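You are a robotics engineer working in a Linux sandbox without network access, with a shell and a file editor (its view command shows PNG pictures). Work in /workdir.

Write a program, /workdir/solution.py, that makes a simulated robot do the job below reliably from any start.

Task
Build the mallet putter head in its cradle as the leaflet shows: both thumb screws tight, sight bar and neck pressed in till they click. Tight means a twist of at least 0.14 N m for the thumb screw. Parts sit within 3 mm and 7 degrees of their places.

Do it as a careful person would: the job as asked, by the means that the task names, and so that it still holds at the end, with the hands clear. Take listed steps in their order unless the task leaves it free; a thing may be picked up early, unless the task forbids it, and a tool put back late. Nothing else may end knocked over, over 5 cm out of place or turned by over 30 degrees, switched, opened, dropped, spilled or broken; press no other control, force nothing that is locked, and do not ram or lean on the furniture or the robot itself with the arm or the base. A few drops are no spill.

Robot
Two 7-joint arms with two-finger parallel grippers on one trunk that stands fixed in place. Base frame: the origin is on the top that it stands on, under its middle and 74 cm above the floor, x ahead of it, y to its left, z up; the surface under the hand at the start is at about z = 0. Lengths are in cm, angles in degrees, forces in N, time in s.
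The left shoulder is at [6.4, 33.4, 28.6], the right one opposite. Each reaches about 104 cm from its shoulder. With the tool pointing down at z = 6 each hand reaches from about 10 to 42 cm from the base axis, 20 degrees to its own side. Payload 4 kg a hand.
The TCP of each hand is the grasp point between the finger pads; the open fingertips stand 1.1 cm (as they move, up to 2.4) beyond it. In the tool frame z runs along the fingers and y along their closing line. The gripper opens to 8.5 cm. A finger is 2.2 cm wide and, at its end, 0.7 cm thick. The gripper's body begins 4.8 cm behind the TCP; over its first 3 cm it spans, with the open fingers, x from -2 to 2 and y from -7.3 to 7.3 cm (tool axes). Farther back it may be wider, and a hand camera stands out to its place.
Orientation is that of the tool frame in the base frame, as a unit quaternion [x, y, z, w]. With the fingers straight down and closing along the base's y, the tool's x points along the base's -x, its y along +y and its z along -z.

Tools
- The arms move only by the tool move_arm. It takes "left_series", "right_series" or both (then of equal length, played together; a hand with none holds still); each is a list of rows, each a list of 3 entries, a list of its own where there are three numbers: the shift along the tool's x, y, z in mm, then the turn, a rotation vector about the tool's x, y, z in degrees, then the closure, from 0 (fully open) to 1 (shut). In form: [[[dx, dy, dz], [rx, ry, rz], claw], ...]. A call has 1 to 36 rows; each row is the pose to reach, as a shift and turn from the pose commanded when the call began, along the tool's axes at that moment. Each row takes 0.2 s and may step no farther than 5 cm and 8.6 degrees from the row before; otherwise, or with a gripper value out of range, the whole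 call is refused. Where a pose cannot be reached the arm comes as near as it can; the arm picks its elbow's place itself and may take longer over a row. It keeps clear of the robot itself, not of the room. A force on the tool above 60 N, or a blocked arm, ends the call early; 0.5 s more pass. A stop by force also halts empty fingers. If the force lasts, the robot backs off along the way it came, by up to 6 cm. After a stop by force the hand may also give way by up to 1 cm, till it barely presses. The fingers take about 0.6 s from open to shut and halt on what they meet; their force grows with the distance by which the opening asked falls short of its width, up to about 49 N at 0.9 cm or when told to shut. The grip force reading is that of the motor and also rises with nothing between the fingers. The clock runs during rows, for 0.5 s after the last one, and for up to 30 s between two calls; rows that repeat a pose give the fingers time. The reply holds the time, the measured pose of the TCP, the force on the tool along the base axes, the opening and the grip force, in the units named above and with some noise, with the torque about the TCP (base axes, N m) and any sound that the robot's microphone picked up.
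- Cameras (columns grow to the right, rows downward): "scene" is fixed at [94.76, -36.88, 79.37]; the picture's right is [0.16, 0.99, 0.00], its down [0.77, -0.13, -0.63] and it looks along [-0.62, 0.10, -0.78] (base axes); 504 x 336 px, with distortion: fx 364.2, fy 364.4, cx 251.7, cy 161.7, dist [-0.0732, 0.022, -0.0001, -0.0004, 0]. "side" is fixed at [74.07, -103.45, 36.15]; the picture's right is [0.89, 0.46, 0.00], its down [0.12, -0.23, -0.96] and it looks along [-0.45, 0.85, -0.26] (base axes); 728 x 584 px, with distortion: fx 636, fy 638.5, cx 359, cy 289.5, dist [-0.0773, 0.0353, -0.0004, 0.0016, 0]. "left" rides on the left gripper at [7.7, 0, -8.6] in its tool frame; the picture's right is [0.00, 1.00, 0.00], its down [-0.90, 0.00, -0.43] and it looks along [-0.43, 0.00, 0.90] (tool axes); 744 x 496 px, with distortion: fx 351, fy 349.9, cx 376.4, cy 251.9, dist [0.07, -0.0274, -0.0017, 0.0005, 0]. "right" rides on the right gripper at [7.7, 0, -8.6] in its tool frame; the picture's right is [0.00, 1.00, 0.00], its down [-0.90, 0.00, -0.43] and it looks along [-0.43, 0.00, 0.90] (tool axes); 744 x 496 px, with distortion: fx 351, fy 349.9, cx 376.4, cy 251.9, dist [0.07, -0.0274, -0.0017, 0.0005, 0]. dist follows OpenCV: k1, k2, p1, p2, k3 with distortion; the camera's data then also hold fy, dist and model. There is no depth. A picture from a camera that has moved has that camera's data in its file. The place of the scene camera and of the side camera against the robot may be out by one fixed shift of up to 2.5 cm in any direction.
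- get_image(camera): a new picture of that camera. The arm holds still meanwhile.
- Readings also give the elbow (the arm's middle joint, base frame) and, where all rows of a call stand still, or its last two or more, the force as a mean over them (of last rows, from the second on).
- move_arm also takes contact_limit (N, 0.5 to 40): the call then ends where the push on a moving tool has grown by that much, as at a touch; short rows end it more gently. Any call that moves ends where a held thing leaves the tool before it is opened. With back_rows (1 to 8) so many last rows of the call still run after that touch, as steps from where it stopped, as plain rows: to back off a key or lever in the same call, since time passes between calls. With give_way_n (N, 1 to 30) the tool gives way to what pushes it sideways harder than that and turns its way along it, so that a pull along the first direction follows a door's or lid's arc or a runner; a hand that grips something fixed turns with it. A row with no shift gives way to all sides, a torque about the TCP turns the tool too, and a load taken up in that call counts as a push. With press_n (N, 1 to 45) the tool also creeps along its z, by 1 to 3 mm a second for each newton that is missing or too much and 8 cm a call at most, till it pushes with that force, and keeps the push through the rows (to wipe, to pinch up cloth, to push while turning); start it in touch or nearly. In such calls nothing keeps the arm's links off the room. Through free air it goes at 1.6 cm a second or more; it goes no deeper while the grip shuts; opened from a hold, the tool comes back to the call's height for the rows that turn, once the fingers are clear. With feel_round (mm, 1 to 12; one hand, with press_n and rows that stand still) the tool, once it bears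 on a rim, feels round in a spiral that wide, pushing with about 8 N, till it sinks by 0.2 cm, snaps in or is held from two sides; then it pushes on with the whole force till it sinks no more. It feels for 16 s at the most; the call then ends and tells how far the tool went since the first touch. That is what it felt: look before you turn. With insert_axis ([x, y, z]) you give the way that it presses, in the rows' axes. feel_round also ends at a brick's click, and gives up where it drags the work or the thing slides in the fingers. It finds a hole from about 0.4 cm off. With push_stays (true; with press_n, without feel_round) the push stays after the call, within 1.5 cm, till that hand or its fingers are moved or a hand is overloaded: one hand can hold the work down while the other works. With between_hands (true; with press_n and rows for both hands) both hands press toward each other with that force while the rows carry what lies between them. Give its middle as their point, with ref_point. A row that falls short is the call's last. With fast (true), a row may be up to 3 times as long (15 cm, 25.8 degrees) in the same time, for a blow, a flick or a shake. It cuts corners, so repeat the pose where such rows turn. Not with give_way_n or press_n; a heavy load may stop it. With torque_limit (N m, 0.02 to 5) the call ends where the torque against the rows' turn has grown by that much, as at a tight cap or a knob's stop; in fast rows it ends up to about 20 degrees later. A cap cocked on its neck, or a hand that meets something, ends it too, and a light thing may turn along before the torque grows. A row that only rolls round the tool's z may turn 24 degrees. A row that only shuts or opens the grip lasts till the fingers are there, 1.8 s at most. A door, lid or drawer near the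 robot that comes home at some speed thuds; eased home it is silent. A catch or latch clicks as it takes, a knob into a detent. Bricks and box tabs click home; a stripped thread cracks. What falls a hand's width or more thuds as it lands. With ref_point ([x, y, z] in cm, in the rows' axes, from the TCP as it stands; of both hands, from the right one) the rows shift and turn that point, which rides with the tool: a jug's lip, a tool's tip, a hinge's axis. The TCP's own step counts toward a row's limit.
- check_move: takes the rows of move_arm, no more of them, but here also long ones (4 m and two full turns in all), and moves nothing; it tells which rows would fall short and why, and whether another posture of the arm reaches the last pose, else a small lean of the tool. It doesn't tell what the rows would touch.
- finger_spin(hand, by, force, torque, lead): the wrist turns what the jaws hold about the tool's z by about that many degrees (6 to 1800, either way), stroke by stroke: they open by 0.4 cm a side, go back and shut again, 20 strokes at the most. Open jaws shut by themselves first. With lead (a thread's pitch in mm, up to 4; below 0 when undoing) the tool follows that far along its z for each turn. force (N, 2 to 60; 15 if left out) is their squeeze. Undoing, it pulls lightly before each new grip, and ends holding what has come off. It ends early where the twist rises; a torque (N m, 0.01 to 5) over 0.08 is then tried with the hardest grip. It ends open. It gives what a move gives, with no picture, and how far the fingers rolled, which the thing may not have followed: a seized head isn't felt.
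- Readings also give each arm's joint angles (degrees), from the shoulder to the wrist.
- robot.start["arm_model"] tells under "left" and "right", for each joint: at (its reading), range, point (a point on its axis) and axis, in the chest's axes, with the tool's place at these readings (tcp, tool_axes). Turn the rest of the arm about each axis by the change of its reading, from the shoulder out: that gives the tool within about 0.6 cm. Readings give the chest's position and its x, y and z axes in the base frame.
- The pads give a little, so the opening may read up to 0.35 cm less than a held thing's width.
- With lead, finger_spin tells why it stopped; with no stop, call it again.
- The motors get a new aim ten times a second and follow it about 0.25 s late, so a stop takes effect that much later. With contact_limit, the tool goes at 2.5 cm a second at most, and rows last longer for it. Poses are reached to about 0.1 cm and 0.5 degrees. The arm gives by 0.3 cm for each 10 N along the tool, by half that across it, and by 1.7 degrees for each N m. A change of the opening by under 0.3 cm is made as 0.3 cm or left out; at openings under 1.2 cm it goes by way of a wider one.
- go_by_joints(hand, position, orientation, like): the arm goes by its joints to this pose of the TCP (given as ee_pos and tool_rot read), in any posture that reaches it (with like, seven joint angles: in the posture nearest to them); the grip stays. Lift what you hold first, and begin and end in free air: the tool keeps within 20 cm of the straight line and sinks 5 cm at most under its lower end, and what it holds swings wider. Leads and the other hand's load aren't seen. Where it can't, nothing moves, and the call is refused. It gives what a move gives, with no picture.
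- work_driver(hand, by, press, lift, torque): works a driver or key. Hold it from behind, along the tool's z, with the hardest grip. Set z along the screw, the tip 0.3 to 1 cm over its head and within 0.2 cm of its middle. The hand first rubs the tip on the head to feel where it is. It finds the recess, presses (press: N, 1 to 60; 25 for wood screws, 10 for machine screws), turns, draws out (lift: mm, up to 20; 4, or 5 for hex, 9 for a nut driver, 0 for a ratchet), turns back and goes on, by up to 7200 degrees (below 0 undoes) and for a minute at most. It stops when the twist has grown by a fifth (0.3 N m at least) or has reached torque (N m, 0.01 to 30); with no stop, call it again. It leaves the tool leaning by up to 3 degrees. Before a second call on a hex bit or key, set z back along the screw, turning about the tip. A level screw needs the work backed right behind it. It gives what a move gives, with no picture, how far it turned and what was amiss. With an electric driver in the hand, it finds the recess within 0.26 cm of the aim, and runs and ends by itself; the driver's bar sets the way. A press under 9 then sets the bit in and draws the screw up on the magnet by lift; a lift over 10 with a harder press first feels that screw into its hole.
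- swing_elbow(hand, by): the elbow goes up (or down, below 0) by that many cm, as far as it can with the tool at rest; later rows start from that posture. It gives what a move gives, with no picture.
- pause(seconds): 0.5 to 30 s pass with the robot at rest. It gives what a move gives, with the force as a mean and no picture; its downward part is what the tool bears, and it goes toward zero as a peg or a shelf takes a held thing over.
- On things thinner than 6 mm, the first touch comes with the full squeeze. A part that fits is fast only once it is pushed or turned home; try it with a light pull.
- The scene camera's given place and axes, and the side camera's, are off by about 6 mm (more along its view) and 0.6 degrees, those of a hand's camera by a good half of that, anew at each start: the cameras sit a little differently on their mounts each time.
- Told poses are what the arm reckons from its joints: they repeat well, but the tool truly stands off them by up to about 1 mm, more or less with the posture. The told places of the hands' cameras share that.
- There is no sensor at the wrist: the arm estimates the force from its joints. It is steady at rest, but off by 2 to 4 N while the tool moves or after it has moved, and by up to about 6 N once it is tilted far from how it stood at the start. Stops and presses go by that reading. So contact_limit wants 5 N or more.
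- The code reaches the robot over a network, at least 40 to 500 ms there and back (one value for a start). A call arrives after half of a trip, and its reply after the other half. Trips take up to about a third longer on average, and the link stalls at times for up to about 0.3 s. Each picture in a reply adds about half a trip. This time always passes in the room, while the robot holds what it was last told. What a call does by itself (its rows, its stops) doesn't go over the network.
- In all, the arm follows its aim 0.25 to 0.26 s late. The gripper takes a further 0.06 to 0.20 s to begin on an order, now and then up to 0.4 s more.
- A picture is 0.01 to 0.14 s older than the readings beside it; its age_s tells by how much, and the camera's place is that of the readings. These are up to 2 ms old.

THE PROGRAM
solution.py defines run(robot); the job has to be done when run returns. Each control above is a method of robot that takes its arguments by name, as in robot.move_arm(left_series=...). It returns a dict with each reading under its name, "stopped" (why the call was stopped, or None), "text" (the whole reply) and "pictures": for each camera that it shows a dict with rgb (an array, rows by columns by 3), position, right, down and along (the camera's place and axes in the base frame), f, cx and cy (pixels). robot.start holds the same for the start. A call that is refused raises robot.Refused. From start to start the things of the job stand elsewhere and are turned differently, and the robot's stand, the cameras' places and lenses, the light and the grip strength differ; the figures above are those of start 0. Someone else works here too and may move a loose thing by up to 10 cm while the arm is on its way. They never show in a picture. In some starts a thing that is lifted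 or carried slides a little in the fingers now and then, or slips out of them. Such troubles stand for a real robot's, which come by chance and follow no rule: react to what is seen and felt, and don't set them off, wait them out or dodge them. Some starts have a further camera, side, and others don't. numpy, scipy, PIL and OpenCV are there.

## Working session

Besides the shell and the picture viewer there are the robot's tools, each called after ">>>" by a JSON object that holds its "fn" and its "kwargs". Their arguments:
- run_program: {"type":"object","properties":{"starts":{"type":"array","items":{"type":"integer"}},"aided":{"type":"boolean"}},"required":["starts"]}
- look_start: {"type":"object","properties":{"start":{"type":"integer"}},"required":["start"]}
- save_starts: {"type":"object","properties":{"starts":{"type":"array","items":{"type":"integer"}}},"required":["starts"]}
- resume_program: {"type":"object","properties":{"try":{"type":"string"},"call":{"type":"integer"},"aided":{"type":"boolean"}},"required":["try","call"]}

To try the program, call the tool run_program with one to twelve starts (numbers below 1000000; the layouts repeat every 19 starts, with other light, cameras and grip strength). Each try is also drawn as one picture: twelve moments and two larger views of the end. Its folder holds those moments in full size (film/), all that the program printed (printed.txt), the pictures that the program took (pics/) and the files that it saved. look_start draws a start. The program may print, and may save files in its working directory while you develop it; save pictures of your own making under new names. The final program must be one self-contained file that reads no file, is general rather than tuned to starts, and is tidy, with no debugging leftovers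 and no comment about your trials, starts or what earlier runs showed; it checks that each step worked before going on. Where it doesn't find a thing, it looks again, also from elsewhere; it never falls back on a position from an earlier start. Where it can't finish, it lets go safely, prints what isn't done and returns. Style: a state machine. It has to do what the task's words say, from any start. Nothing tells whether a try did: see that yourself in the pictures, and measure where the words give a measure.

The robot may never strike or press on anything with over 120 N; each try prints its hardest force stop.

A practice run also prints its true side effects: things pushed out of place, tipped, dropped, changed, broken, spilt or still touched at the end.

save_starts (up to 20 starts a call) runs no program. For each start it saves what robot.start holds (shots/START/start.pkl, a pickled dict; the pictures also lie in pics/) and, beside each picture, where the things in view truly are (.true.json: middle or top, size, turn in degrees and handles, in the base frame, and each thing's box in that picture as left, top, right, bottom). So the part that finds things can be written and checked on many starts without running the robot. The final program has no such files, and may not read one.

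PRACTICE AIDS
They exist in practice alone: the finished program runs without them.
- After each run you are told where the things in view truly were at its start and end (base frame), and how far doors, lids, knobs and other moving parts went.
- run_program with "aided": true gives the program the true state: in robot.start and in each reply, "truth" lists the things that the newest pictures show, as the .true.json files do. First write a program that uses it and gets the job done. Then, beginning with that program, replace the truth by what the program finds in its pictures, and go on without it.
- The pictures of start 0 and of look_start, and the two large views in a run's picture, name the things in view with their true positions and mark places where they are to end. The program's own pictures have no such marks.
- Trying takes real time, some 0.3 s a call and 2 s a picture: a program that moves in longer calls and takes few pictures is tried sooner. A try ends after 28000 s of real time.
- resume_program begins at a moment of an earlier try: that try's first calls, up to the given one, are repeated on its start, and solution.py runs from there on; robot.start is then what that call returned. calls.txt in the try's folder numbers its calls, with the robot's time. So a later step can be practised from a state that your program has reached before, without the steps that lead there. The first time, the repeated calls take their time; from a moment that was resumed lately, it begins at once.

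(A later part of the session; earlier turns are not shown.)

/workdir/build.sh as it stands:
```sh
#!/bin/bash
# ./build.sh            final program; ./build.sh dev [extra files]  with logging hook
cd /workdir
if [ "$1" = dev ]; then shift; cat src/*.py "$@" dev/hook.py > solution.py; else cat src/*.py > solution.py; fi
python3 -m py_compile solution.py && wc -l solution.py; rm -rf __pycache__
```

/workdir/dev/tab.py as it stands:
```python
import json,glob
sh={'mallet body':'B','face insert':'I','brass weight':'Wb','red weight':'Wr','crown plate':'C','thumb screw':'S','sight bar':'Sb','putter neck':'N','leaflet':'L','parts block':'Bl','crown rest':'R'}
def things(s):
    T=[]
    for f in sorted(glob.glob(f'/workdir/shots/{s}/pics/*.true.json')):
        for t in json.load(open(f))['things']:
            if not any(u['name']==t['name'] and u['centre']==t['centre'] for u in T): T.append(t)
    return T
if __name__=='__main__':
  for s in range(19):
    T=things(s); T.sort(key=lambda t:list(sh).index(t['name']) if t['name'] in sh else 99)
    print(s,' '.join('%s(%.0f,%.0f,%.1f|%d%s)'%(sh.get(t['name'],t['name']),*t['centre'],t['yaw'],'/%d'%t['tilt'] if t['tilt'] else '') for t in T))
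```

```bash
cd /workdir && cat src/70_job.py dev/hook.py
```

```text
# ------------------------------------------------------------------------------------------------
# The job
# ------------------------------------------------------------------------------------------------

class Step:
    """A step of the leaflet.  place: the part's seat on its base.  rim: the height, on the base,
    from which the part is guided.  proud: how far above its seat the fingers leave it."""

    def __init__(self, name, kind, base, place, rim, proud=0.0):
        self.name, self.kind, self.base, self.place, self.rim, self.proud = name, kind, base, place, rim, proud
        self.tries = 0


def leaflet_steps():
    sides = ("left", "right")
    return ([Step("mallet body into the cradle", BODY, CRADLE, (0, 0, 0.8), 1.6),
             Step("face insert into its slot", INSERT, BODY, (0, -4.67, 0.4), 2.6)]
            + [Step(f"{kind.name} into the {side} {row} pocket", kind, BODY, (*place, 0.4), 1.8)
               for kind, row, places in ((BRASS, "front", FRONT_POCKETS), (RED, "rear", REAR_POCKETS))
               for side, place in zip(sides, places)]
            + [Step("crown plate on to the body", CROWN, BODY, (0, 0, 1.8), 2.6)]
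            + [Step(f"{side} thumb screw in and tight", SCREW, BODY, (*place, 1.5), 2.6, 0.3)
               for side, place in zip(sides, SCREW_HOLES)]
            + [Step("sight bar pressed in", BAR, CROWN, (0, 0.4, 0), 0.8, 0.4),
               Step("neck pressed in", NECK, BODY, (*SOCKET, 0.8), 2.6)])


class Job:
    """The state machine.  Each state is a method that gives the next state, or None at the end."""

    SURVEY_HEIGHT = 31.0
    NEAR, WIDE, FAR = 20.0, 25.0, 38.0
    MOST_TRIES = 14

    def __init__(self, robot):
        self.readings = dict(robot.start)
        self.arms = [Arm(robot, side, self.readings) for side in ("left", "right")]
        self.scene, self.steps = Scene(), leaflet_steps()
        self.arm = self.part = self.transfer = self.view = None
        self.held = self.last_seen = None
        self.banned, self.aside = [], False

    def run(self):
        state = self.survey
        while state:
            state = state()

    # -- helpers ---------------------------------------------------------------------------------

    @property
    def step(self):
        return self.steps[0]

    def other(self, arm):
        return self.arms[arm is self.arms[0]]

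    def seat(self, proud=0.0):
        return self.scene.first(self.step.base).pose @ shift(*self.step.place) @ shift(z=proud)

    def rim(self):
        return self.scene.first(self.step.base).pose[2, 3] + self.step.rim

    def assembly(self):
        return [thing for thing in self.scene.things if thing.seated]

    def look(self, arm):
        view = arm.look(self.other(arm))
        if arm.opening > FULL_OPENING - 0.05 and len(arm.open_views) < 6:
            arm.open_views.append(view)
            calibrate_by_pads(arm.open_views)
        return view

    def travel(self, arm, goal, balls=None, ignore=(), floor=TRAVEL_HEIGHT):
        """Goes through free air to the goal; tells whether it got there."""
        balls = hand_balls(round(max(arm.opening, arm.asked), 1)) if balls is None else balls
        router = Router(self.scene, arm, self.other(arm).balls())
        way = router.route(arm.joints, arm.tool, goal, balls, ignore, floor)
        if way is None:
            return False
        arm.parked = False
        if arm.move(way[0]):
            return False
        distance, angle = difference(arm.tool, goal)
        return distance < 1.0 and angle < 3

    def choose_parking(self, arm):
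        """A pose out of the other arm's way that the room allows."""
        outward = 1 if arm.side == "left" else -1
        for azimuth in (35, 15, 0, -12, -25):
            pose = arm.chain.from_polar((28, outward * azimuth, self.SURVEY_HEIGHT, 0, 0, 0))
            way = Router(self.scene, arm, self.other(arm).balls()).route(
                arm.joints, arm.tool, pose, hand_balls(FULL_OPENING))
            if way and self.scene.gap(carried(pose, hand_balls(FULL_OPENING)))[0] > 1:
                arm.parking, arm.parked_balls = pose, arm.balls(way[1])
                return
        arm.parking, arm.parked_balls = arm.tool, arm.balls()

    def park(self, arm):
        if not arm.parked:
            self.travel(arm, arm.parking, floor=12)
            arm.raise_elbow()
            arm.parked, arm.parked_balls = True, arm.balls()

    def look_at(self, point, distance, arm=None, like=None):
        """Takes a picture of the point with that arm, or with the one that does it more easily."""
        planner = Planner(self.scene, self.arms)
        choices = [(cost + 0.5 * each.parked + 3 * (arm not in (None, each)), each, tool) for each in self.arms
                   for cost, tool in planner.viewpoints(each, point, distance, each.tool if like is None else like)]
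        for _, arm, tool in sorted(choices, key=lambda choice: choice[0]):
            if planner.router(arm).route(arm.joints, arm.tool, tool, hand_balls(FULL_OPENING), (), TRAVEL_HEIGHT):
                self.park(self.other(arm))
                arm.asked = FULL_OPENING
                if self.travel(arm, tool):
                    arm.raise_elbow()
                    self.arm, self.view = arm, self.look(arm)
                    return self.view
        return None

    def take_in(self, view, point):
        """Brings the scene round a point up to date."""
        review_things(self.scene, view, point)
        find_things(self.scene, [view])

    def anchor(self, view):
        """Measures the cradle with all that is in it, as this hand sees it from here."""
        group = self.assembly()
        others = [thing for thing in self.scene.around(group[0], 0.0) if not thing.seated]
        return fit_edges(group, [view], (0.3, 0.3, 0.15, 0.05, 0.05, 1.0),
                         reaches_for(0.3, view.scale(group[0].centre)), others)

    def widest_opening(self, tool, width):
        """How far the jaws can open round a part at this pose, and on the way to and from it."""
        poses = [tool] + line(tool, hover_of(tool), 1.0)
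        for slack in (2.0, 1.6, 1.3, 1.0):
            if self.scene.gap(carried(poses, hand_balls(round(width + slack, 1)))).min() > 0.08:
                return width + slack
        return width + LEAST_SLACK

    def back_off(self):
        self.arm.move(line(self.arm.tool, hover_of(self.arm.tool), 1.5))

    def setback(self, why):
        """Counts a failed try, and starts on the part afresh."""
        print(f"{self.step.name}: {why}")
        self.step.tries += 1
        return self.locate if self.step.tries < self.MOST_TRIES else self.give_up

    # -- states ----------------------------------------------------------------------------------

    def survey(self):
        """Looks over the table with both hands, and calibrates their cameras."""
        for arm in self.arms:
            arm.open_views.append(arm.view(arm.robot.start["pictures"][arm.side], self.other(arm)))
        views = [arm.open_views[0] for arm in self.arms]
        for arm in self.arms:
            arm.move([raised(arm.tool, max(self.SURVEY_HEIGHT - arm.tool[2, 3], 0.1))])
        for azimuth in (25, 45, 0):
            for arm, inward in zip(self.arms, (-1, 1)):
                pose = arm.chain.from_polar((31, inward * azimuth, self.SURVEY_HEIGHT, 0, 0, 0))
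                self.travel(arm, pose, floor=self.SURVEY_HEIGHT - 3)
                views.append(self.look(arm))
            find_things(self.scene, views)
            if self.scene.first(CRADLE):
                self.scene.first(CRADLE).seated = True
                for arm in self.arms:
                    self.choose_parking(arm)
                return self.choose
        return self.give_up

    def choose(self):
        """Takes the next part that the leaflet asks for, or first what lies in its way."""
        if not self.steps:
            return self.finish
        loose = [thing for thing in self.scene.things if thing.kind.pinches and not thing.seated]
        parts = [thing for thing in loose if thing.kind is self.step.kind]
        if not parts:
            return self.search
        self.part, self.aside = max(parts, key=lambda thing: (thing is self.part, thing.score)), False
        ghosts = [Thing(self.step.kind, self.seat(lift)) for lift in (0.2, 1.5, 3.0)]
        for thing in loose:
            if thing is not self.part and any(thing.overlaps(ghost, 0.35) for ghost in ghosts):
                self.part, self.aside = thing, True
        return self.locate

    def search(self):
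        """Looks for a missing part: where it was last seen, then all over the table."""
        cradle = self.scene.first(CRADLE)
        spots = [apply(cradle.pose, (x, y, 0)) for x in (0, 22, -22, 42, -42) for y in (3, -20)]
        start = cradle.centre if self.last_seen is None else self.last_seen
        spots.sort(key=lambda spot: np.linalg.norm(spot - start))
        sights = [(start, self.WIDE + 3)] + [(spot, self.FAR) for spot in spots]
        for point, distance in sights + [(spot, self.WIDE) for spot in spots]:
            view = self.look_at(point, distance)
            if view:
                self.take_in(view, point)
                if any(not thing.seated for thing in self.scene.all(self.step.kind)):
                    return self.choose
        return self.give_up

    def locate(self):
        """Has a close look at the part and at what lies round it."""
        if self.part not in self.scene.things:
            return self.choose
        self.last_seen = self.part.centre
        draft = self.draft()
        distance = self.WIDE if self.part.kind in CARRIERS else self.NEAR
        view = self.look_at(self.last_seen, distance, draft and draft.arm, draft and draft.pick)
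        if view is None:
            return self.setback("no place from which to see the part")
        self.take_in(view, self.last_seen)
        if self.part not in self.scene.things:
            self.setback(f"the {self.part.kind.name} is not where it was seen")
            return self.choose if self.step.tries < self.MOST_TRIES else self.give_up
        return self.plan

    def draft(self, ignore=()):
        planner = Planner(self.scene, self.arms, ignore)
        seat = None if self.aside else self.seat(self.step.proud)
        return planner.plan(self.part, seat, self.rim(), self.banned)

    def plan(self):
        """Finds a grip and a way for the part; if its neighbours allow none, one of them goes first."""
        self.transfer = self.draft()
        if self.transfer:
            return self.approach
        for neighbour in sorted(self.scene.around(self.part, 6.0), key=lambda thing: thing.kind.solid.radius):
            if neighbour.kind.pinches and not neighbour.seated and self.draft([neighbour]):
                self.part, self.aside = neighbour, True
                return self.setback(f"the {neighbour.kind.name} is in the way")
        self.banned = []
        return self.setback(f"no grip found for the {self.part.kind.name}")

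    def approach(self):
        """Goes to just over the part, and measures it once more from there."""
        transfer, part, arm = self.transfer, self.part, self.transfer.arm
        self.park(self.other(arm))
        self.arm, arm.asked = arm, self.widest_opening(transfer.pick, transfer.grip.width)
        if not self.travel(arm, hover_of(transfer.pick)):
            self.banned.append((arm, transfer.pick))
            return self.setback("the hand did not get to the part")
        view = self.look(arm)
        views = [view] + [self.view] * (part.spread is LOOSE)
        fresh = Search(self.scene, part.kind, views, part).measure(part.pose, part.spread, 0.3)
        distance, angle = part.kind.mismatch(fresh.pose, part.pose)
        if fresh.score < LIKELY or distance > 0.5 or angle > 12:
            return self.setback(f"the {part.kind.name} does not lie as it did")
        transfer.pick = part.kind.alike(fresh.pose, part.pose) @ inverse(part.pose) @ transfer.pick
        part.adopt(fresh)
        return self.pick

    def pick(self):
        """Lowers the open jaws round the part, shuts them and lifts it."""
        transfer, arm = self.transfer, self.arm
        hover = hover_of(transfer.pick)
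        near = between(transfer.pick, hover, 0.35)
        arm.move([near])
        arm.move(line(near, transfer.pick, 0.4), contact_limit=10)
        if difference(arm.tool, transfer.pick)[0] > 0.25:
            self.banned.append((arm, transfer.pick))
            self.back_off()
            return self.setback("the fingers met something on their way down")
        arm.settle(transfer.pick, 0.03)
        opening = arm.asked
        arm.set_opening(0.0)
        if not self.holding():
            arm.set_opening(opening)
            self.back_off()
            return self.setback(f"the jaws shut at {arm.opening:.2f} cm, not on the {self.part.kind.name}")
        self.held, self.part.held = inverse(transfer.grip.pose), True
        arm.move(line(arm.tool, raised(arm.tool, 3.0), 0.75))
        return self.carry

    def holding(self):
        width = self.transfer.grip.width
        return max(width - 0.5, 0.1) < self.arm.opening < width + 0.3

    def lost(self):
        """The part has left the fingers: it is sought where it fell."""
        self.part.held, self.last_seen = False, self.arm.tool[:3, 3] * (1, 1, 0)
        self.scene.things.remove(self.part)
        self.arm.set_opening(self.transfer.grip.width + 1.5)
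        self.back_off()
        view = self.look_at(self.last_seen, self.WIDE + 3)
        if view:
            self.take_in(view, self.last_seen)
        return self.setback(f"the {self.part.kind.name} slipped out of the fingers")

    def carry(self):
        transfer = self.transfer
        arrived = self.holding() and self.travel(self.arm, transfer.above_goal(), transfer.balls(), [self.part])
        if not self.holding():
            return self.lost
        if not arrived:
            print(f"{self.step.name}: no way with the {self.part.kind.name}; it goes back")
            self.step.tries += 1
            self.banned.append((self.arm, transfer.pick))
            return self.put_back
        return self.align

    def put_back(self):
        transfer = self.transfer
        transfer.place, transfer.to_seat, transfer.goal = transfer.pick, False, transfer.pick @ self.held
        transfer.rim = apply(transfer.goal, self.part.kind.solid.corners)[:, 2].min()
        if self.travel(self.arm, transfer.above_goal(), transfer.balls(), [self.part]):
            return self.set_down
        return self.give_up if self.holding() else self.lost

    def align(self):
        """Measures, in one picture, how the part sits in the fingers and where it is to go."""
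        transfer, part = self.transfer, self.part
        view = self.look(self.arm)
        part.pose = view.tool @ self.held
        score = fit_edges([part], [view], (0.3, 0.03, 0.04, 1.0, 3.0, 1.0),
                          reaches_for(0.25, view.scale(part.centre)), axes=view.tool[:3, :3])
        self.held = inverse(view.tool) @ part.pose
        if transfer.to_seat:
            self.anchor(view)
            transfer.goal = part.kind.alike(self.seat(self.step.proud), transfer.goal)
            transfer.rim = self.rim()
        if part.kind.round:
            transfer.goal = part.kind.alike(transfer.goal, part.pose)
        transfer.place = transfer.goal @ inverse(self.held)
        return self.set_down

    def set_down(self):
        """Lowers the part to its goal, feeling for the way in if it lands on the rim."""
        transfer, arm, part = self.transfer, self.arm, self.part
        depth = transfer.rim - apply(transfer.goal, part.kind.solid.corners)[:, 2].min()
        above = raised(transfer.place, depth + 0.35)
        arm.move(line(arm.tool, above, 1.0))
        arm.settle(above)
        arm.move(line(above, raised(transfer.place, -0.05), 0.2), contact_limit=8)
        if depth > 0.3 and arm.tool[2, 3] - transfer.place[2, 3] > 0.2:
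            down = (-arm.tool[2, :3]).tolist()
            arm.move([arm.tool] * 3, press_n=40 if part.kind is NECK else 12, feel_round=3, insert_axis=down)
        if not self.holding():
            return self.lost
        part.pose, part.spread, part.held = arm.tool @ self.held, FIRM, False
        if transfer.to_seat and part.kind is SCREW and lean_of(arm.tool) < 5:
            self.tighten()
        arm.set_opening(self.widest_opening(arm.tool, transfer.grip.width))
        self.back_off()
        part.pose = transfer.goal
        if not transfer.to_seat:
            self.banned = []
            part.scale = 0.0
            self.step.tries += 1
            return self.choose if self.step.tries < self.MOST_TRIES else self.give_up
        return self.fasten

    def tighten(self):
        reply = self.arm.call("finger_spin", hand=self.arm.side, by=1800, force=20, torque=0.2, lead=1)
        self.part.tight = True
        return reply

    def fasten(self):
        arm, part = self.arm, self.part
        if part.kind is SCREW and not getattr(part, "tight", False):
            tool = self.upright(self.seat(0.3) @ shift(z=1.3 + tip_reach(2.0)))
            arm.asked = 3.6
            self.travel(arm, hover_of(tool), floor=0)
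            self.look(arm)
            arm.move(line(arm.tool, tool, 1.0))
            arm.settle(tool)
            self.tighten()
            self.back_off()
        if part.kind is BAR:
            arm.set_opening(0.0)
            tool = swung(pose_of(arm.tool[:3, :3], apply(self.seat(0.4), (0, 0, 1.2 + tip_reach(0.0)))), 2, -UP)
            arm.move(line(arm.tool, tool, 1.5))
            arm.move([arm.tool] * 12, press_n=45)
            self.back_off()
        return self.check

    def upright(self, pose):
        tools = np.array([pose @ turn(z=yaw) @ DOWN for yaw in range(0, 360, 15)])
        return min(tools, key=lambda tool: abs(self.arm.chain.to_polar(tool)[5]))

    def check(self):
        """Looks whether the part sits in its seat."""
        part = self.part
        part.pose = self.seat()
        view = self.look_at(self.scene.first(CRADLE).centre, self.WIDE - 2, self.arm)
        if view is None:
            return self.give_up
        self.anchor(view)
        seat = part.pose = self.seat()
        part.edges = fit_edges([part], [view], (0.1, 0.1, 0.1, 1, 1, 2), reaches_for(0.2, view.scale(part.centre)),
                               self.assembly())
        part.pose = part.kind.alike(part.pose, seat)
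        if part.kind in CARRIERS:
            part.pose = flat(*part.pose[:2, 3], seat[2, 3], yaw_of(part.pose))
        else:
            part.pose = seat
        part.seated = True
        print("done:", self.steps.pop(0).name)
        self.banned, self.last_seen = [], None
        return self.choose

    def finish(self):
        for arm in self.arms:
            self.park(arm)
        print("The putter head is built.")

    def give_up(self):
        print("Not done: " + "; ".join(step.name for step in self.steps) + ".")


def run(robot):
    Job(robot).run()


# ---- dev hook: logs every call ----
import pickle as _pk, time as _tm, traceback as _tb, os as _os
_T = []
def _P(p): return '[%.2f %.2f %.2f|y%.1f t%.1f]' % (*p[:3, 3], yaw_of(p), tilt_of(p))
def _D(a, b):
    d = inverse(a) @ b; return '(%+.2f %+.2f %+.2f|%+.1f %+.1f %+.1f)' % (*d[:3, 3], *rotation_vector(d[:3, :3]))
def _note(*a): _T.append(' '.join(str(x) for x in a))
class Spy:
    def __init__(s, robot):
        s._r = robot; s.start = robot.start; s.Refused = robot.Refused; s.log = []; s.t0 = _tm.time(); s.wall = 0.
    def __getattr__(s, name):
        def f(**kw):
            t = _tm.time(); r = getattr(s._r, name)(**kw); s.wall += _tm.time() - t
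            e = dict(r)
            if e.get('pictures'): e['pictures'] = {k: {**p, 'rgb': p.get('png') or cv2.imencode('.png', np.asarray(p['rgb']))[1].tobytes()} for k, p in e['pictures'].items()}
            s.log.append((name, kw, e)); h = 'left' if 'left_series' in kw or 'left' in (kw.get('hand'), kw.get('camera')) else 'right'
            extra = [l for l in r.get('text', '').split('\n') if l and not l.startswith(('left', 'right', 'time', 'chest'))]
            opts = {k: v for k, v in kw.items() if 'series' not in k and k != 'insert_axis'}
            if name == 'get_image': _note('   #%d pic' % len(s.log))
            elif name != 'check_move' and (opts or extra or r.get('stopped')):
                _note('   #%d' % len(s.log), name, opts, 'z%.2f' % r[h + '_ee_pos'][2], 'F', r[h + '_force'], 'o', r[h + '_opening'], 'STOP' if r.get('stopped') else '', ' '.join(extra)[:420])
            return r
        return f
    def dump(s):
        st = dict(s.start); st['pictures'] = {k: {**p, 'rgb': cv2.imencode('.png', np.asarray(p['rgb']))[1].tobytes()} for k, p in st['pictures'].items()}
        if not _os.environ.get('REPLAY'): _pk.dump([('start', {}, st)] + s.log, open('log.pk', 'wb')); open('trace.txt', 'w').write('\n'.join(_T) + '\n')
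        print('calls', len(s.log), 'real %.0f s, of which robot %.0f s' % (_tm.time() - s.t0, s.wall))
_fit = fit_edges; _FITS = []
def fit_edges(things, views, spread, reaches, others=(), axes=np.eye(3), lens=None):
    before = things[0].pose if things else None
    r = _fit(things, views, spread, reaches, others, axes, lens)
    import sys; who = sys._getframe(1).f_code.co_name
    if things and (who != 'measure' or sys._getframe(2).f_code.co_name == 'approach'):
        A = pose_of(axes, things[0].centre) @ shift(0, 0, 0); B = before @ inverse(things[0].pose) @ A
        _note('   fit', who, things[0].kind.name, '%.2f' % r, _D(B, A))
        if _os.environ.get('REPLAY'): _FITS.append((who, views[0], [(t.kind, t.pose.copy()) for t in things]))
    return r
def _jobrun(job):
    state = job.survey; _print = print
    globals()['print'] = lambda *a: (_note('>>', *a), str(a[0]).startswith('done') or _print(*a))
    try:
        while state:
            name = state.__name__; t = _tm.time(); _note(name.upper(), 't=%.0f' % job.readings['time']); state = state()
            if name == 'survey' or name == 'locate':
                for th in job.scene.things if name == 'survey' else [job.part]: _note('   ', th.kind.name, _P(th.pose), '%.2f/%.2f s%.0f' % (th.edges, th.colour, th.scale), 'LOOSE' if th.spread is LOOSE else '')
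            if name == 'plan' and job.transfer:
                tr = job.transfer; _note('    %s w%.1f seat=%s cost %.1f pick' % (tr.arm.side, tr.grip.width, tr.to_seat, tr.cost), tr.arm.chain.to_polar(tr.pick).round(), 'place', tr.arm.chain.to_polar(tr.place).round(), _P(tr.goal))
            if name == 'align': _note('    place z %.2f' % job.transfer.place[2, 3], 'held', _D(np.eye(4), job.held @ job.transfer.grip.pose))
            if _STOP and _STOP(job, name): break
    finally: globals()['print'] = _print
_STOP = None
Job.run = _jobrun
_run = run
def run(robot):
    spy = Spy(robot)
    try: _run(spy)
    except Exception: print(_tb.format_exc()[-900:])
    finally: spy.dump()
```

```bash
cd /workdir; cat dev/p2.py; cat dev/dv.py | sed -n 60,124p; ls runs
```

```text
"""planner test: scene from a survey log, Fake arms, no vision"""
import sys; sys.path.insert(0,'/workdir/dev')
from dv import *
import dv
def test(run):
    log=loadlog(run); vs=replay_views(run)
    for side in('left','right'): calibrate_by_pads([v for v in vs[:4] if v.side==side])
    f=Fake(log[0][2]); job=Job(f); job.look=lambda arm:True
    sc=job.scene
    for arm in job.arms: arm.move([raised(arm.tool,max(31-arm.tool[2,3],.1))])
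    for arm,i in zip(job.arms,(-1,1)): assert job.travel(arm,arm.chain.from_polar((31,i*25,31,0,0,0)),floor=28)
    find_things(sc,vs[:4]); sc.first(CRADLE).seated=True
    for arm in job.arms: job.choose_parking(arm)
    out=['park %s'%[round(a.chain.to_polar(a.parking)[1]) for a in job.arms]]; t0=time.time()
    n=0
    while job.steps and n<40:
        n+=1
        if job.choose()==job.search: out.append('(no %s)'%job.steps.pop(0).kind.name); continue
        d=job.draft(); job.look_at(job.part.centre,20,d and d.arm,d and d.pick) or out.append('NOLOOK')
        t=time.time(); st=job.plan()
        if st!=job.approach:
            if job.aside: st=job.plan()
            if st!=job.approach: out.append('FAIL '+job.part.kind.name+P(job.part.pose)); job.steps.pop(0); continue
        tr=job.transfer; arm=job.arm=tr.arm; job.park(job.other(arm)); arm.asked=job.widest_opening(tr.pick,tr.grip.width)
        ok=job.travel(arm,hover_of(tr.pick)); arm.move([tr.pick]); arm.move([raised(tr.pick,3)]); arm.asked=tr.grip.width
        ok2=job.travel(arm,tr.above_goal(),tr.balls(),[job.part]); arm.move([tr.place]); arm.move([hover_of(tr.place)])
        job.part.pose=job.seat() if tr.to_seat else tr.goal
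        out.append('%s%s:%s%s %d/%d c%.1f%s%s'%('*' if job.aside else '',job.part.kind.name.split()[-1][:5] if 'weight' not in job.part.kind.name else job.part.kind.name[:3],arm.side[0].upper(),'' if tr.to_seat else '>(%.0f,%.0f,t%.0f)'%(*tr.goal[:2,3],tilt_of(tr.goal)),lean_of(tr.pick),lean_of(tr.place),tr.cost,' %.0fs'%(time.time()-t) if time.time()-t>4 else '','' if ok and ok2 else ' NOTRAVEL'))
        if tr.to_seat: job.part.seated=True; job.steps.pop(0); job.look_at(sc.first(CRADLE).centre,23,arm) or out.append('NOCHECK')
    print(run,'sim %.0f cpu %.0f'%(f.r['time'],time.time()-t0),' | '.join(out),flush=True)
for r in sys.argv[1:]: test(r if '_' in r else f'008_start{r}')
            if g.get('lens'): b[i+6:i+12]-=st[i+6:i+12]*L(g['views'][0].lens)
            if 'z' in g: b[i+2]-=st[i+2]*(g['pose'][2,3]-g['z'])
        step=np.linalg.solve(H+np.diag(st),b)
        for k,s in zip(free,step): par[k]+=s
        for gi,g in enumerate(groups):
            s=step[n+12*gi:n+12*gi+12]; c=apply(g['pose'],solid.centre)
            g['pose']=shift(*c+s[:3])@turn(*s[3:6])@shift(*-c)@g['pose']
            l=g['views'][0].lens; l.error=l.error@shift(*s[6:9])@turn(*s[9:])
    sd=np.sqrt(np.diag(np.linalg.inv(H+np.diag(st))))
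    print('median |gap| %.2f'%np.median(np.abs(np.concatenate(allg))),{k:'%.3f(%.3f)'%(par[k],s) for k,s in zip(free,sd)})
    return par,make(**par)
def loadlog(run):
    f=glob.glob(f'/workdir/runs/{run}*/log.pk')[0]; log=pickle.load(open(f,'rb'))
    for n,k,r in log:
        for p in (r.get('pictures') or {}).values(): p['rgb']=cv2.imdecode(np.frombuffer(p['rgb'],np.uint8),-1)
    return log
class Fake:
    """kinematics-only robot"""
    class Refused(Exception): pass
    def __init__(s,start):
        s.start=start; s.ch={h:Chain(start,h) for h in('left','right')}; s.r={k:v for k,v in start.items() if k not in('pictures',)}; s.n=0
    def put(s,h,q):
        T=s.ch[h].forward(q)[0]; s.r[h+'_joint angles']=list(q); s.r[h+'_ee_pos']=list(T[:3,3]); s.r[h+'_tool_rot']=list(Rotation.from_matrix(T[:3,:3]).as_quat())
    def move_arm(s,left_series=None,right_series=None,**kw):
        s.n+=1; s.r['stopped']=None; s.r['text']=''
        for h,rows in(('left',left_series),('right',right_series)):
            if not rows: continue
            assert len(rows)<=36
            T=pose_of(Rotation.from_quat(s.r[h+'_tool_rot']).as_matrix(),s.r[h+'_ee_pos']); ps=[T@shift(*np.array(r[0])/10)@turn(*r[1]) for r in rows]
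            for a,b in zip([T]+ps,ps):
                d,an=difference(a,b); assert d<=5 and an<=8.6,(d,an)
            rng=s.ch[h].range; s.ch[h].range=rng+[-2.4,2.4]
            tr=s.ch[h].follow(np.array(s.r[h+'_joint angles']),ps); s.ch[h].range=rng
            if tr is None: s.r['stopped']='blocked'; print('FAKE: blocked'); continue
            s.put(h,tr[-1]); s.r[h+'_ee_pos']=list(ps[-1][:3,3]); s.r[h+'_tool_rot']=list(Rotation.from_matrix(ps[-1][:3,:3]).as_quat())
            s.r[h+'_opening']=8.5*(1-rows[-1][2]); s.r['time']+=.2*len(rows)+.8
        return dict(s.r)
    def check_move(s,**kw): return {'text':'every row is in reach'}
    def swing_elbow(s,hand,by):
        ch=s.ch[hand]; q=np.array(s.r[hand+'_joint angles']); T=ch.forward(q)[0]
        for k in range(300):
            t,p,a=ch.forward(q); J=np.c_[cross(a,t[:3,3]-p),30*a].T; n=np.linalg.svd(J)[2][-1]
            dz=cross(a[:3],p[3]-p[:3])[:,2]@n[:3]
            if abs(dz)<.15: break
            tr=ch.follow(q+np.sign(dz*by)*n*1.5,[T])
            if tr is None or (np.abs(tr[0][[0,2,4,6]])>169).any(): break
            q=tr[0]; s.r['time']+=.04
        s.r[hand+'_joint angles']=list(q); s.r[hand+'_elbow']=list(ch.forward(q)[1][3]); return dict(s.r)
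    def get_image(s,camera):
        T=pose_of(Rotation.from_quat(s.r[camera+'_tool_rot']).as_matrix(),s.r[camera+'_ee_pos'])@MOUNT; s.r['time']+=.3
        return {'pictures':{camera:{**s.start['pictures'][camera],'position':T[:3,3],'right':T[:3,0],'down':T[:3,1],'along':T[:3,2]}}}
def start_of(s): return pickle.load(open(f'/workdir/shots/{s}/start.pkl','rb'))
def replay_views(run,lenses=None):
    """all hand views of a logged run, with readings and blinds as the program would have them"""
    log=loadlog(run); st=log[0][2]
    class Rb: start=st
    R=dict(st); arms={s:Arm(Rb,s,R) for s in('left','right')}; vs=[]
    for i,(n,k,r) in enumerate(log):
        R.update(r)
        for c,p in (r.get('pictures') or {}).items():
            if c in arms:
                v=arms[c].view(p,arms['left' if c=='right' else 'right']); v.name=f'{run[4:]} {c[0]}{len(vs)} call{i}'; v.side=c; v.call=i; v.truth=r.get('truth'); vs.append(v)
    return vs
def show(v,things,zoom=1,centre=None,half=None,text=''):
    im=overlay(v,[(t.kind.solid,t.pose) for t in things],centre,half,zoom,text=text); return im
002_start5
003_start2
005_start1
006_start5
006_start6
007_start5
007_start6
008_start19
008_start20
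008_start21
008_start22
008_start23
008_start24
008_start26
008_start27
008_start30
008_start31
```

View /workdir/start0/pics/000_scene.png

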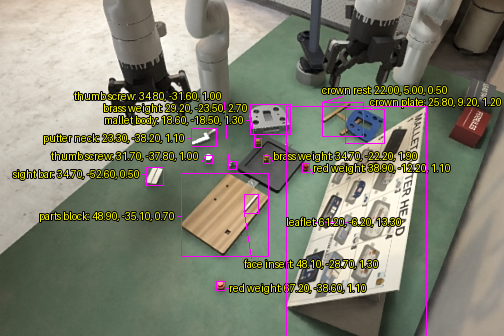

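```bash
cd /workdir && ./build.sh dev && python3 dev/tab.py 2>/dev/null | head -30
```

```text
2009 solution.py
0 B(19,-18,1.3|90) I(48,-29,1.3|-45) Wb(35,-22,1.9|34) Wb(29,-24,2.7|97) Wr(67,-39,1.1|92) Wr(39,-12,1.1|-117) C(26,9,1.2|137/8) S(35,-32,1.0|-32/90) S(32,-38,1.0|-50) Sb(35,-53,0.5|68) N(23,-38,1.1|163/90) L(61,-6,13.3|-32) Bl(49,-35,0.7|-45) R(22,5,0.5|-59)
1 B(31,16,1.3|-97) I(30,-21,1.3|-91) Wb(13,-15,1.1|-172) Wb(27,-9,1.7|14/90) Wr(35,-21,1.1|-132) Wr(20,-11,2.7|93) C(38,39,0.4|-127) S(14,9,1.0|-89) S(37,-9,1.0|134) Sb(32,-42,0.5|-169) N(7,-15,1.1|-21/90) L(53,2,13.3|-82) Bl(26,-26,0.7|-91) R(28,30,0.5|-90) ferrules carton(67,40,2.8|-93)
2 B(14,-13,1.3|-121) I(32,-42,1.3|-87) Wb(28,-10,1.1|24) Wb(19,-44,1.1|75) Wr(37,-30,1.1|86) Wr(19,-26,1.1|-71) C(34,24,1.0|151/6) S(37,-34,1.0|-1) S(38,-10,1.0|149) Sb(27,-25,2.1|11) N(40,-21,1.1|139/90) L(56,-23,13.3|-95) Bl(29,-47,0.7|-87) R(33,14,0.5|-90) ferrules carton(72,25,2.8|-93) masking tape(70,-63,1.3|-90)
3 B(22,3,1.3|111) I(38,-33,1.3|-101) Wb(25,-12,2.7|-99) Wb(39,-18,1.1|-29) Wr(16,-38,1.1|-138) Wr(19,-8,1.1|-117) C(39,38,0.4|0) S(40,-7,1.0|-51) S(33,-19,0.8|-5/57) Sb(27,-19,1.4|-115/28) N(9,-15,1.1|-46/90) L(56,-21,13.3|-90) Bl(33,-37,0.7|-101) R(33,24,0.5|-90) masking tape(70,-53,1.3|-90) mug(58,-73,4.8|-50)
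4 B(14,-18,1.3|-96) I(54,-32,1.3|-54) Wb(25,-6,1.1|156) Wb(66,-36,1.1|149) Wr(51,-53,1.1|-162) Wr(40,-40,1.1|-14) C(15,14,1.1|99/5) S(32,-9,1.0|106) S(29,-26,1.0|-66) Sb(34,-38,0.5|-31) N(21,-29,1.1|25/90) L(52,-3,13.3|-49) Bl(54,-39,0.7|-54)
5 B(17,-4,1.3|57) I(46,-27,1.3|-39) Wb(54,-21,1.1|22) Wb(56,-26,1.1|-95) Wr(44,-47,1.1|21) Wr(43,-15,1.1|121) C(0,19,1.2|0/7) S(30,-2,1.0|70) S(40,-22,1.0|130/180) Sb(29,-38,0.5|-157) N(53,-34,4.3|-39/3) L(42,6,13.3|-43) Bl(47,-33,0.7|-39) masking tape(87,-16,1.3|-45)
6 B(28,10,1.3|-168) I(38,-31,1.3|-97) Wb(29,-8,1.9|24) Wb(20,-25,1.1|6) Wr(17,-40,1.1|177) Wr(42,-12,1.1|53) C(24,38,0.4|-27) S(26,-22,1.0|-10) S(40,-2,1.0|166) Sb(21,-7,0.5|-169) N(21,-18,1.1|-25/90) L(58,-3,13.3|-98) Bl(34,-36,0.7|-97) R(33,24,0.5|-90) masking tape(70,-53,1.3|-90)
7 B(13,-17,1.3|-54) I(35,-51,1.3|-91) Wb(25,-32,2.7|-99) Wb(25,-28,2.7|99) Wr(41,-52,1.1|48) Wr(31,-28,1.9|47) C(32,8,1.1|148/9) S(14,-34,1.0|96) S(20,-35,1.0|76) Sb(18,-51,0.5|141) N(39,-38,1.1|121/90) L(58,-21,13.3|-78) Bl(31,-56,0.7|-91) R(28,1,0.5|-107)
8 B(20,10,1.3|-79) I(32,-30,1.3|-91) Wb(20,-2,1.1|109) Wb(22,-18,0.9|-118/90) Wr(22,-14,0.9|176/90) Wr(21,-9,0.9|68/90) C(35,23,1.2|73/10) S(32,2,1.0|-88/180) S(9,-26,1.0|41) Sb(15,-22,0.5|-143) N(43,-28,1.1|136/90) L(58,-12,13.3|-84) Bl(28,-35,0.7|-91) R(40,21,0.5|-108) masking tape(70,-53,1.3|-90) mug(58,-73,4.8|-50)
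9 B(31,17,1.3|132) I(34,-18,1.3|-90) Wb(22,3,1.1|-5) Wb(27,-2,1.9|-49) Wr(17,-28,1.1|-134) Wr(30,-9,1.9|33) C(26,42,1.0|15/7) S(44,-24,1.0|-141) S(39,-9,1.0|20) Sb(26,-29,1.9|0) N(13,-18,1.1|-25/90) L(58,8,13.3|-81) Bl(30,-23,0.7|-90) R(33,34,0.5|-90)
10 B(15,9,1.3|44) I(34,-32,1.3|-89) Wb(17,-36,1.1|-38) Wb(28,-16,2.7|-95) Wr(40,-44,1.1|80) Wr(40,-36,1.1|-180) C(48,18,0.4|-62) S(35,-21,1.0|-74) S(19,-9,1.0|-66) Sb(40,-6,0.5|-147) N(10,-20,1.1|-106/90) L(57,-22,13.3|-97) Bl(30,-37,0.7|-89) mug(58,-73,4.8|-50) masking tape(70,-53,1.3|-90) shaft shims carton(72,-70,2.8|-95)
11 B(28,-7,1.3|105) I(51,-32,1.3|-37) Wb(42,-27,1.9|118) Wb(41,-45,1.1|-26) Wr(45,-19,1.1|-157) Wr(24,-25,1.1|109) C(6,-16,0.4|146) S(26,-32,1.0|174) S(62,-20,1.0|102) Sb(28,-39,0.5|-138) N(40,-52,1.1|-173/90) L(49,4,13.3|-46) Bl(53,-38,0.7|-37)
12 B(23,-5,1.3|-106) I(40,-41,1.3|-123) Wb(26,-23,1.7|82/90) Wb(16,-32,1.1|3) Wr(19,-38,1.1|176) Wr(32,-10,1.1|78) C(41,20,1.0|49/5) S(42,-22,1.0|103) S(42,-28,1.0|-73) Sb(34,-16,2.1|48) N(15,-20,1.1|159/90) L(57,-17,13.3|-92) Bl(34,-43,0.7|-123) R(33,14,0.5|-90)
13 B(15,2,1.3|-159) I(35,-30,1.3|-94) Wb(43,-7,1.1|122) Wb(36,-15,2.7|-177) Wr(27,-9,1.9|-109) Wr(28,-14,1.9|-158) C(26,34,0.9|33/6) S(21,-9,1.0|-73) S(41,-31,1.0|150) Sb(8,-22,0.5|-148) N(40,-9,1.1|140/90) L(58,-13,13.3|-86) Bl(31,-34,0.7|-94) R(33,24,0.5|-90) masking tape(70,-53,1.3|-90)
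14 B(17,17,1.3|72) I(34,-30,1.3|-93) Wb(19,-14,1.1|128) Wb(31,-9,1.9|-75) Wr(42,-36,1.1|-168) Wr(39,-20,1.1|103) C(34,21,1.2|80/8) S(35,-2,1.0|84) S(38,-15,1.0|29) Sb(28,-19,1.0|-93/11) N(16,-32,1.1|-65/90) L(57,-19,13.3|-95) Bl(30,-35,0.7|-93) R(34,29,0.5|-114) masking tape(70,-53,1.3|-90) mug(58,-73,4.8|-50)
15 B(21,-10,1.3|-144) I(47,-36,1.3|-31) Wb(38,-18,1.9|-134) Wb(35,-36,1.1|33) Wr(34,-19,1.9|61) Wr(26,-18,1.1|127) C(19,21,0.4|120) S(18,-23,1.0|158) S(38,-30,1.0|-90) Sb(43,-24,2.1|161) N(55,-29,1.1|148/90) L(59,-4,13.3|-52) Bl(49,-42,0.7|-31)
16 B(16,-3,1.3|65) I(44,-24,1.3|-45) Wb(33,-22,0.9|-37/90) Wb(23,-13,1.9|-154) Wr(28,-26,1.1|-65) Wr(50,-22,1.1|-128) C(27,17,0.4|137) S(35,-39,1.0|-82) S(47,-13,1.0|-20) Sb(37,-15,2.1|149) N(32,-1,1.1|164/90) L(53,-0,13.3|-45) Bl(44,-30,0.7|-45)
17 B(12,3,1.3|96) I(33,-27,1.3|-88) Wb(20,-16,1.1|-139) Wb(44,-34,1.1|139) Wr(41,-43,1.1|-21) Wr(35,-1,0.9|-81/90) C(24,25,1.0|-170/5) S(41,-12,1.0|109) S(39,-18,1.0|-97) Sb(18,-38,0.5|141) N(12,-14,1.1|163/90) L(56,-3,13.3|-95) Bl(29,-32,0.7|-88) R(33,24,0.5|-90) mug(58,-73,4.8|-50) masking tape(70,-53,1.3|-90)
18 B(19,3,1.3|15) I(29,-39,1.3|-100) Wb(35,-20,1.1|135) Wb(36,-40,1.1|31) Wr(21,-25,1.1|-145) Wr(24,-18,1.9|24) C(7,18,0.4|-46) S(36,-6,1.0|175) S(37,-30,1.0|-35) Sb(12,-13,0.5|41) N(33,-26,1.1|170/90) L(52,-17,13.3|-94) Bl(24,-43,0.7|-100) masking tape(65,-58,1.3|-90) mug(53,-78,4.8|-50) shaft shims carton(67,-75,2.8|-95)
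```

>>> {"fn": "run_program", "kwargs": {"starts": [23,30], "aided": true}}

```text
start 23: the program ran to its end; ended at 300 s after 195 calls; force stops 0; side effects: none; picture: runs/009_start23/film.png
truly, at the start (base frame, cm): mallet body middle [13.7, -17.8, 1.3], turned -96.0 degrees; face insert middle [54.1, -32.4, 1.3], turned -54.0 degrees; brass weight middle [25.0, -5.7, 1.1], turned 156.0 degrees; brass weight middle [65.8, -35.8, 1.1], turned 149.0 degrees; red weight middle [51.4, -53.4, 1.1], turned -162.0 degrees; red weight middle [40.1, -40.1, 1.1], turned -14.0 degrees; crown plate middle [14.6, 14.5, 1.1], turned 99.0 degrees; thumb screw middle [31.6, -9.1, 1.0], turned 106.0 degrees; thumb screw middle [28.8, -25.9, 1.0], turned -66.0 degrees; sight bar middle [33.8, -37.7, 0.5], turned -31.0 degrees; putter neck middle [21.2, -29.4, 1.1], turned 25.0 degrees; leaflet middle [51.8, -2.8, 13.3], turned -49.0 degrees; parts block middle [53.9, -38.8, 0.7], turned -54.0 degrees
truly, at the end (base frame, cm): mallet body middle [35.7, -20.8, 2.1], turned -45.0 degrees; face insert middle [32.3, -24.1, 2.3], turned -45.0 degrees; brass weight middle [37.3, -25.0, 2.3], turned 148.0 degrees; brass weight middle [31.5, -19.2, 2.3], turned 146.0 degrees; red weight middle [39.8, -21.1, 2.3], turned -162.0 degrees; red weight middle [35.5, -16.6, 2.3], turned -11.0 degrees; crown plate middle [35.8, -20.5, 3.0], turned -45.0 degrees; thumb screw middle [31.6, -9.1, 1.0], turned 106.0 degrees; thumb screw middle [28.8, -25.9, 1.0], turned -66.0 degrees; sight bar middle [33.8, -37.7, 0.5], turned -31.0 degrees; putter neck middle [21.2, -29.4, 1.1], turned 25.0 degrees; leaflet middle [51.8, -2.8, 13.3], turned -49.0 degrees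; parts block middle [53.9, -38.8, 0.7], turned -54.0 degrees; ferrules carton middle [33.2, 40.3, 2.8], turned -48.0 degrees; crown rest middle [13.0, 5.2, 0.5], turned -45.0 degrees; lead tape carton middle [21.9, 50.2, 2.8], turned -41.0 degrees
crown plate on to the body: the crown plate slipped out of the fingers
crown plate on to the body: no grip found for the crown plate
crown plate on to the body: no grip found for the crown plate
crown plate on to the body: no grip found for the crown plate
crown plate on to the body: no grip found for the crown plate
crown plate on to the body: no grip found for the crown plate
crown plate on to the body: no grip found for the crown plate
crown plate on to the body: no grip found for the crown plate
crown plate on to the body: no grip found for the crown plate
crown plate on to the body: no grip found for the crown plate
crown plate on to the body: no grip found for the crown plate
crown plate on to the body: no grip found for the crown plate
crown plate on to the body: no grip found for the crown plate
crown plate on to the body: no grip found for the crown plate
Not done: crown plate on to the body; left thumb screw in and tight; right thumb screw in and tight; sight bar pressed in; neck pressed in.
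calls 195 real 370 s, of which robot 308 s

start 30: the program ran to its end; ended at 137 s after 88 calls; force stops 0; side effects: none; picture: runs/009_start30/film.png
truly, at the start (base frame, cm): mallet body middle [27.9, -6.9, 1.3], turned 105.0 degrees; face insert middle [51.2, -31.9, 1.3], turned -37.0 degrees; brass weight middle [41.5, -27.4, 1.9], turned 118.0 degrees; brass weight middle [41.4, -45.2, 1.1], turned -26.0 degrees; red weight middle [44.8, -18.7, 1.1], turned -157.0 degrees; red weight middle [24.5, -24.8, 1.1], turned 109.0 degrees; crown plate middle [6.5, -15.5, 0.4], turned 146.0 degrees; thumb screw middle [25.8, -31.6, 1.0], turned 174.0 degrees; thumb screw middle [62.3, -19.7, 1.0], turned 102.0 degrees; sight bar middle [28.1, -39.0, 0.5], turned -138.0 degrees; putter neck middle [40.0, -51.7, 1.1], turned -173.0 degrees; leaflet middle [49.1, 3.8, 13.3], turned -46.0 degrees; parts block middle [52.8, -38.1, 0.7], turned -37.0 degrees
truly, at the end (base frame, cm): mallet body middle [35.7, -21.0, 2.1], turned -45.0 degrees; face insert middle [51.2, -31.9, 1.3], turned -37.0 degrees; brass weight middle [41.5, -27.4, 1.9], turned 118.0 degrees; brass weight middle [41.4, -45.2, 1.1], turned -26.0 degrees; red weight middle [44.8, -18.7, 1.1], turned -157.0 degrees; red weight middle [24.5, -24.8, 1.1], turned 109.0 degrees; crown plate middle [6.5, -15.5, 0.4], turned 146.0 degrees; thumb screw middle [25.8, -31.6, 1.0], turned 174.0 degrees; thumb screw middle [62.3, -19.7, 1.0], turned 102.0 degrees; sight bar middle [28.1, -39.0, 0.5], turned -138.0 degrees; putter neck middle [40.0, -51.7, 1.1], turned -173.0 degrees; parts block middle [52.8, -38.1, 0.7], turned -37.0 degrees; leaflet middle [49.1, 3.8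, 13.3], turned -46.0 degrees; ferrules carton middle [33.2, 40.3, 2.8], turned -48.0 degrees; crown rest middle [13.0, 5.2, 0.5], turned -45.0 degrees; lead tape carton middle [21.9, 50.2, 2.8], turned -41.0 degrees
face insert into its slot: the face insert is not where it was seen
face insert into its slot: the face insert is not where it was seen
face insert into its slot: the face insert is not where it was seen
face insert into its slot: the face insert is not where it was seen
face insert into its slot: the face insert is not where it was seen
face insert into its slot: the face insert is not where it was seen
face insert into its slot: the face insert is not where it was seen
face insert into its slot: the face insert is not where it was seen
face insert into its slot: the face insert is not where it was seen
face insert into its slot: the face insert is not where it was seen
face insert into its slot: the face insert is not where it was seen
face insert into its slot: the face insert is not where it was seen
face insert into its slot: the face insert is not where it was seen
face insert into its slot: the face insert is not where it was seen
Not done: face insert into its slot; brass weight into the left front pocket; brass weight into the right front pocket; red weight into the left rear pocket; red weight into the right rear pocket; crown plate on to the body; left thumb screw in and tight; right thumb screw in and tight; sight bar pressed in; neck pressed in.
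calls 88 real 152 s, of which robot 127 s
```

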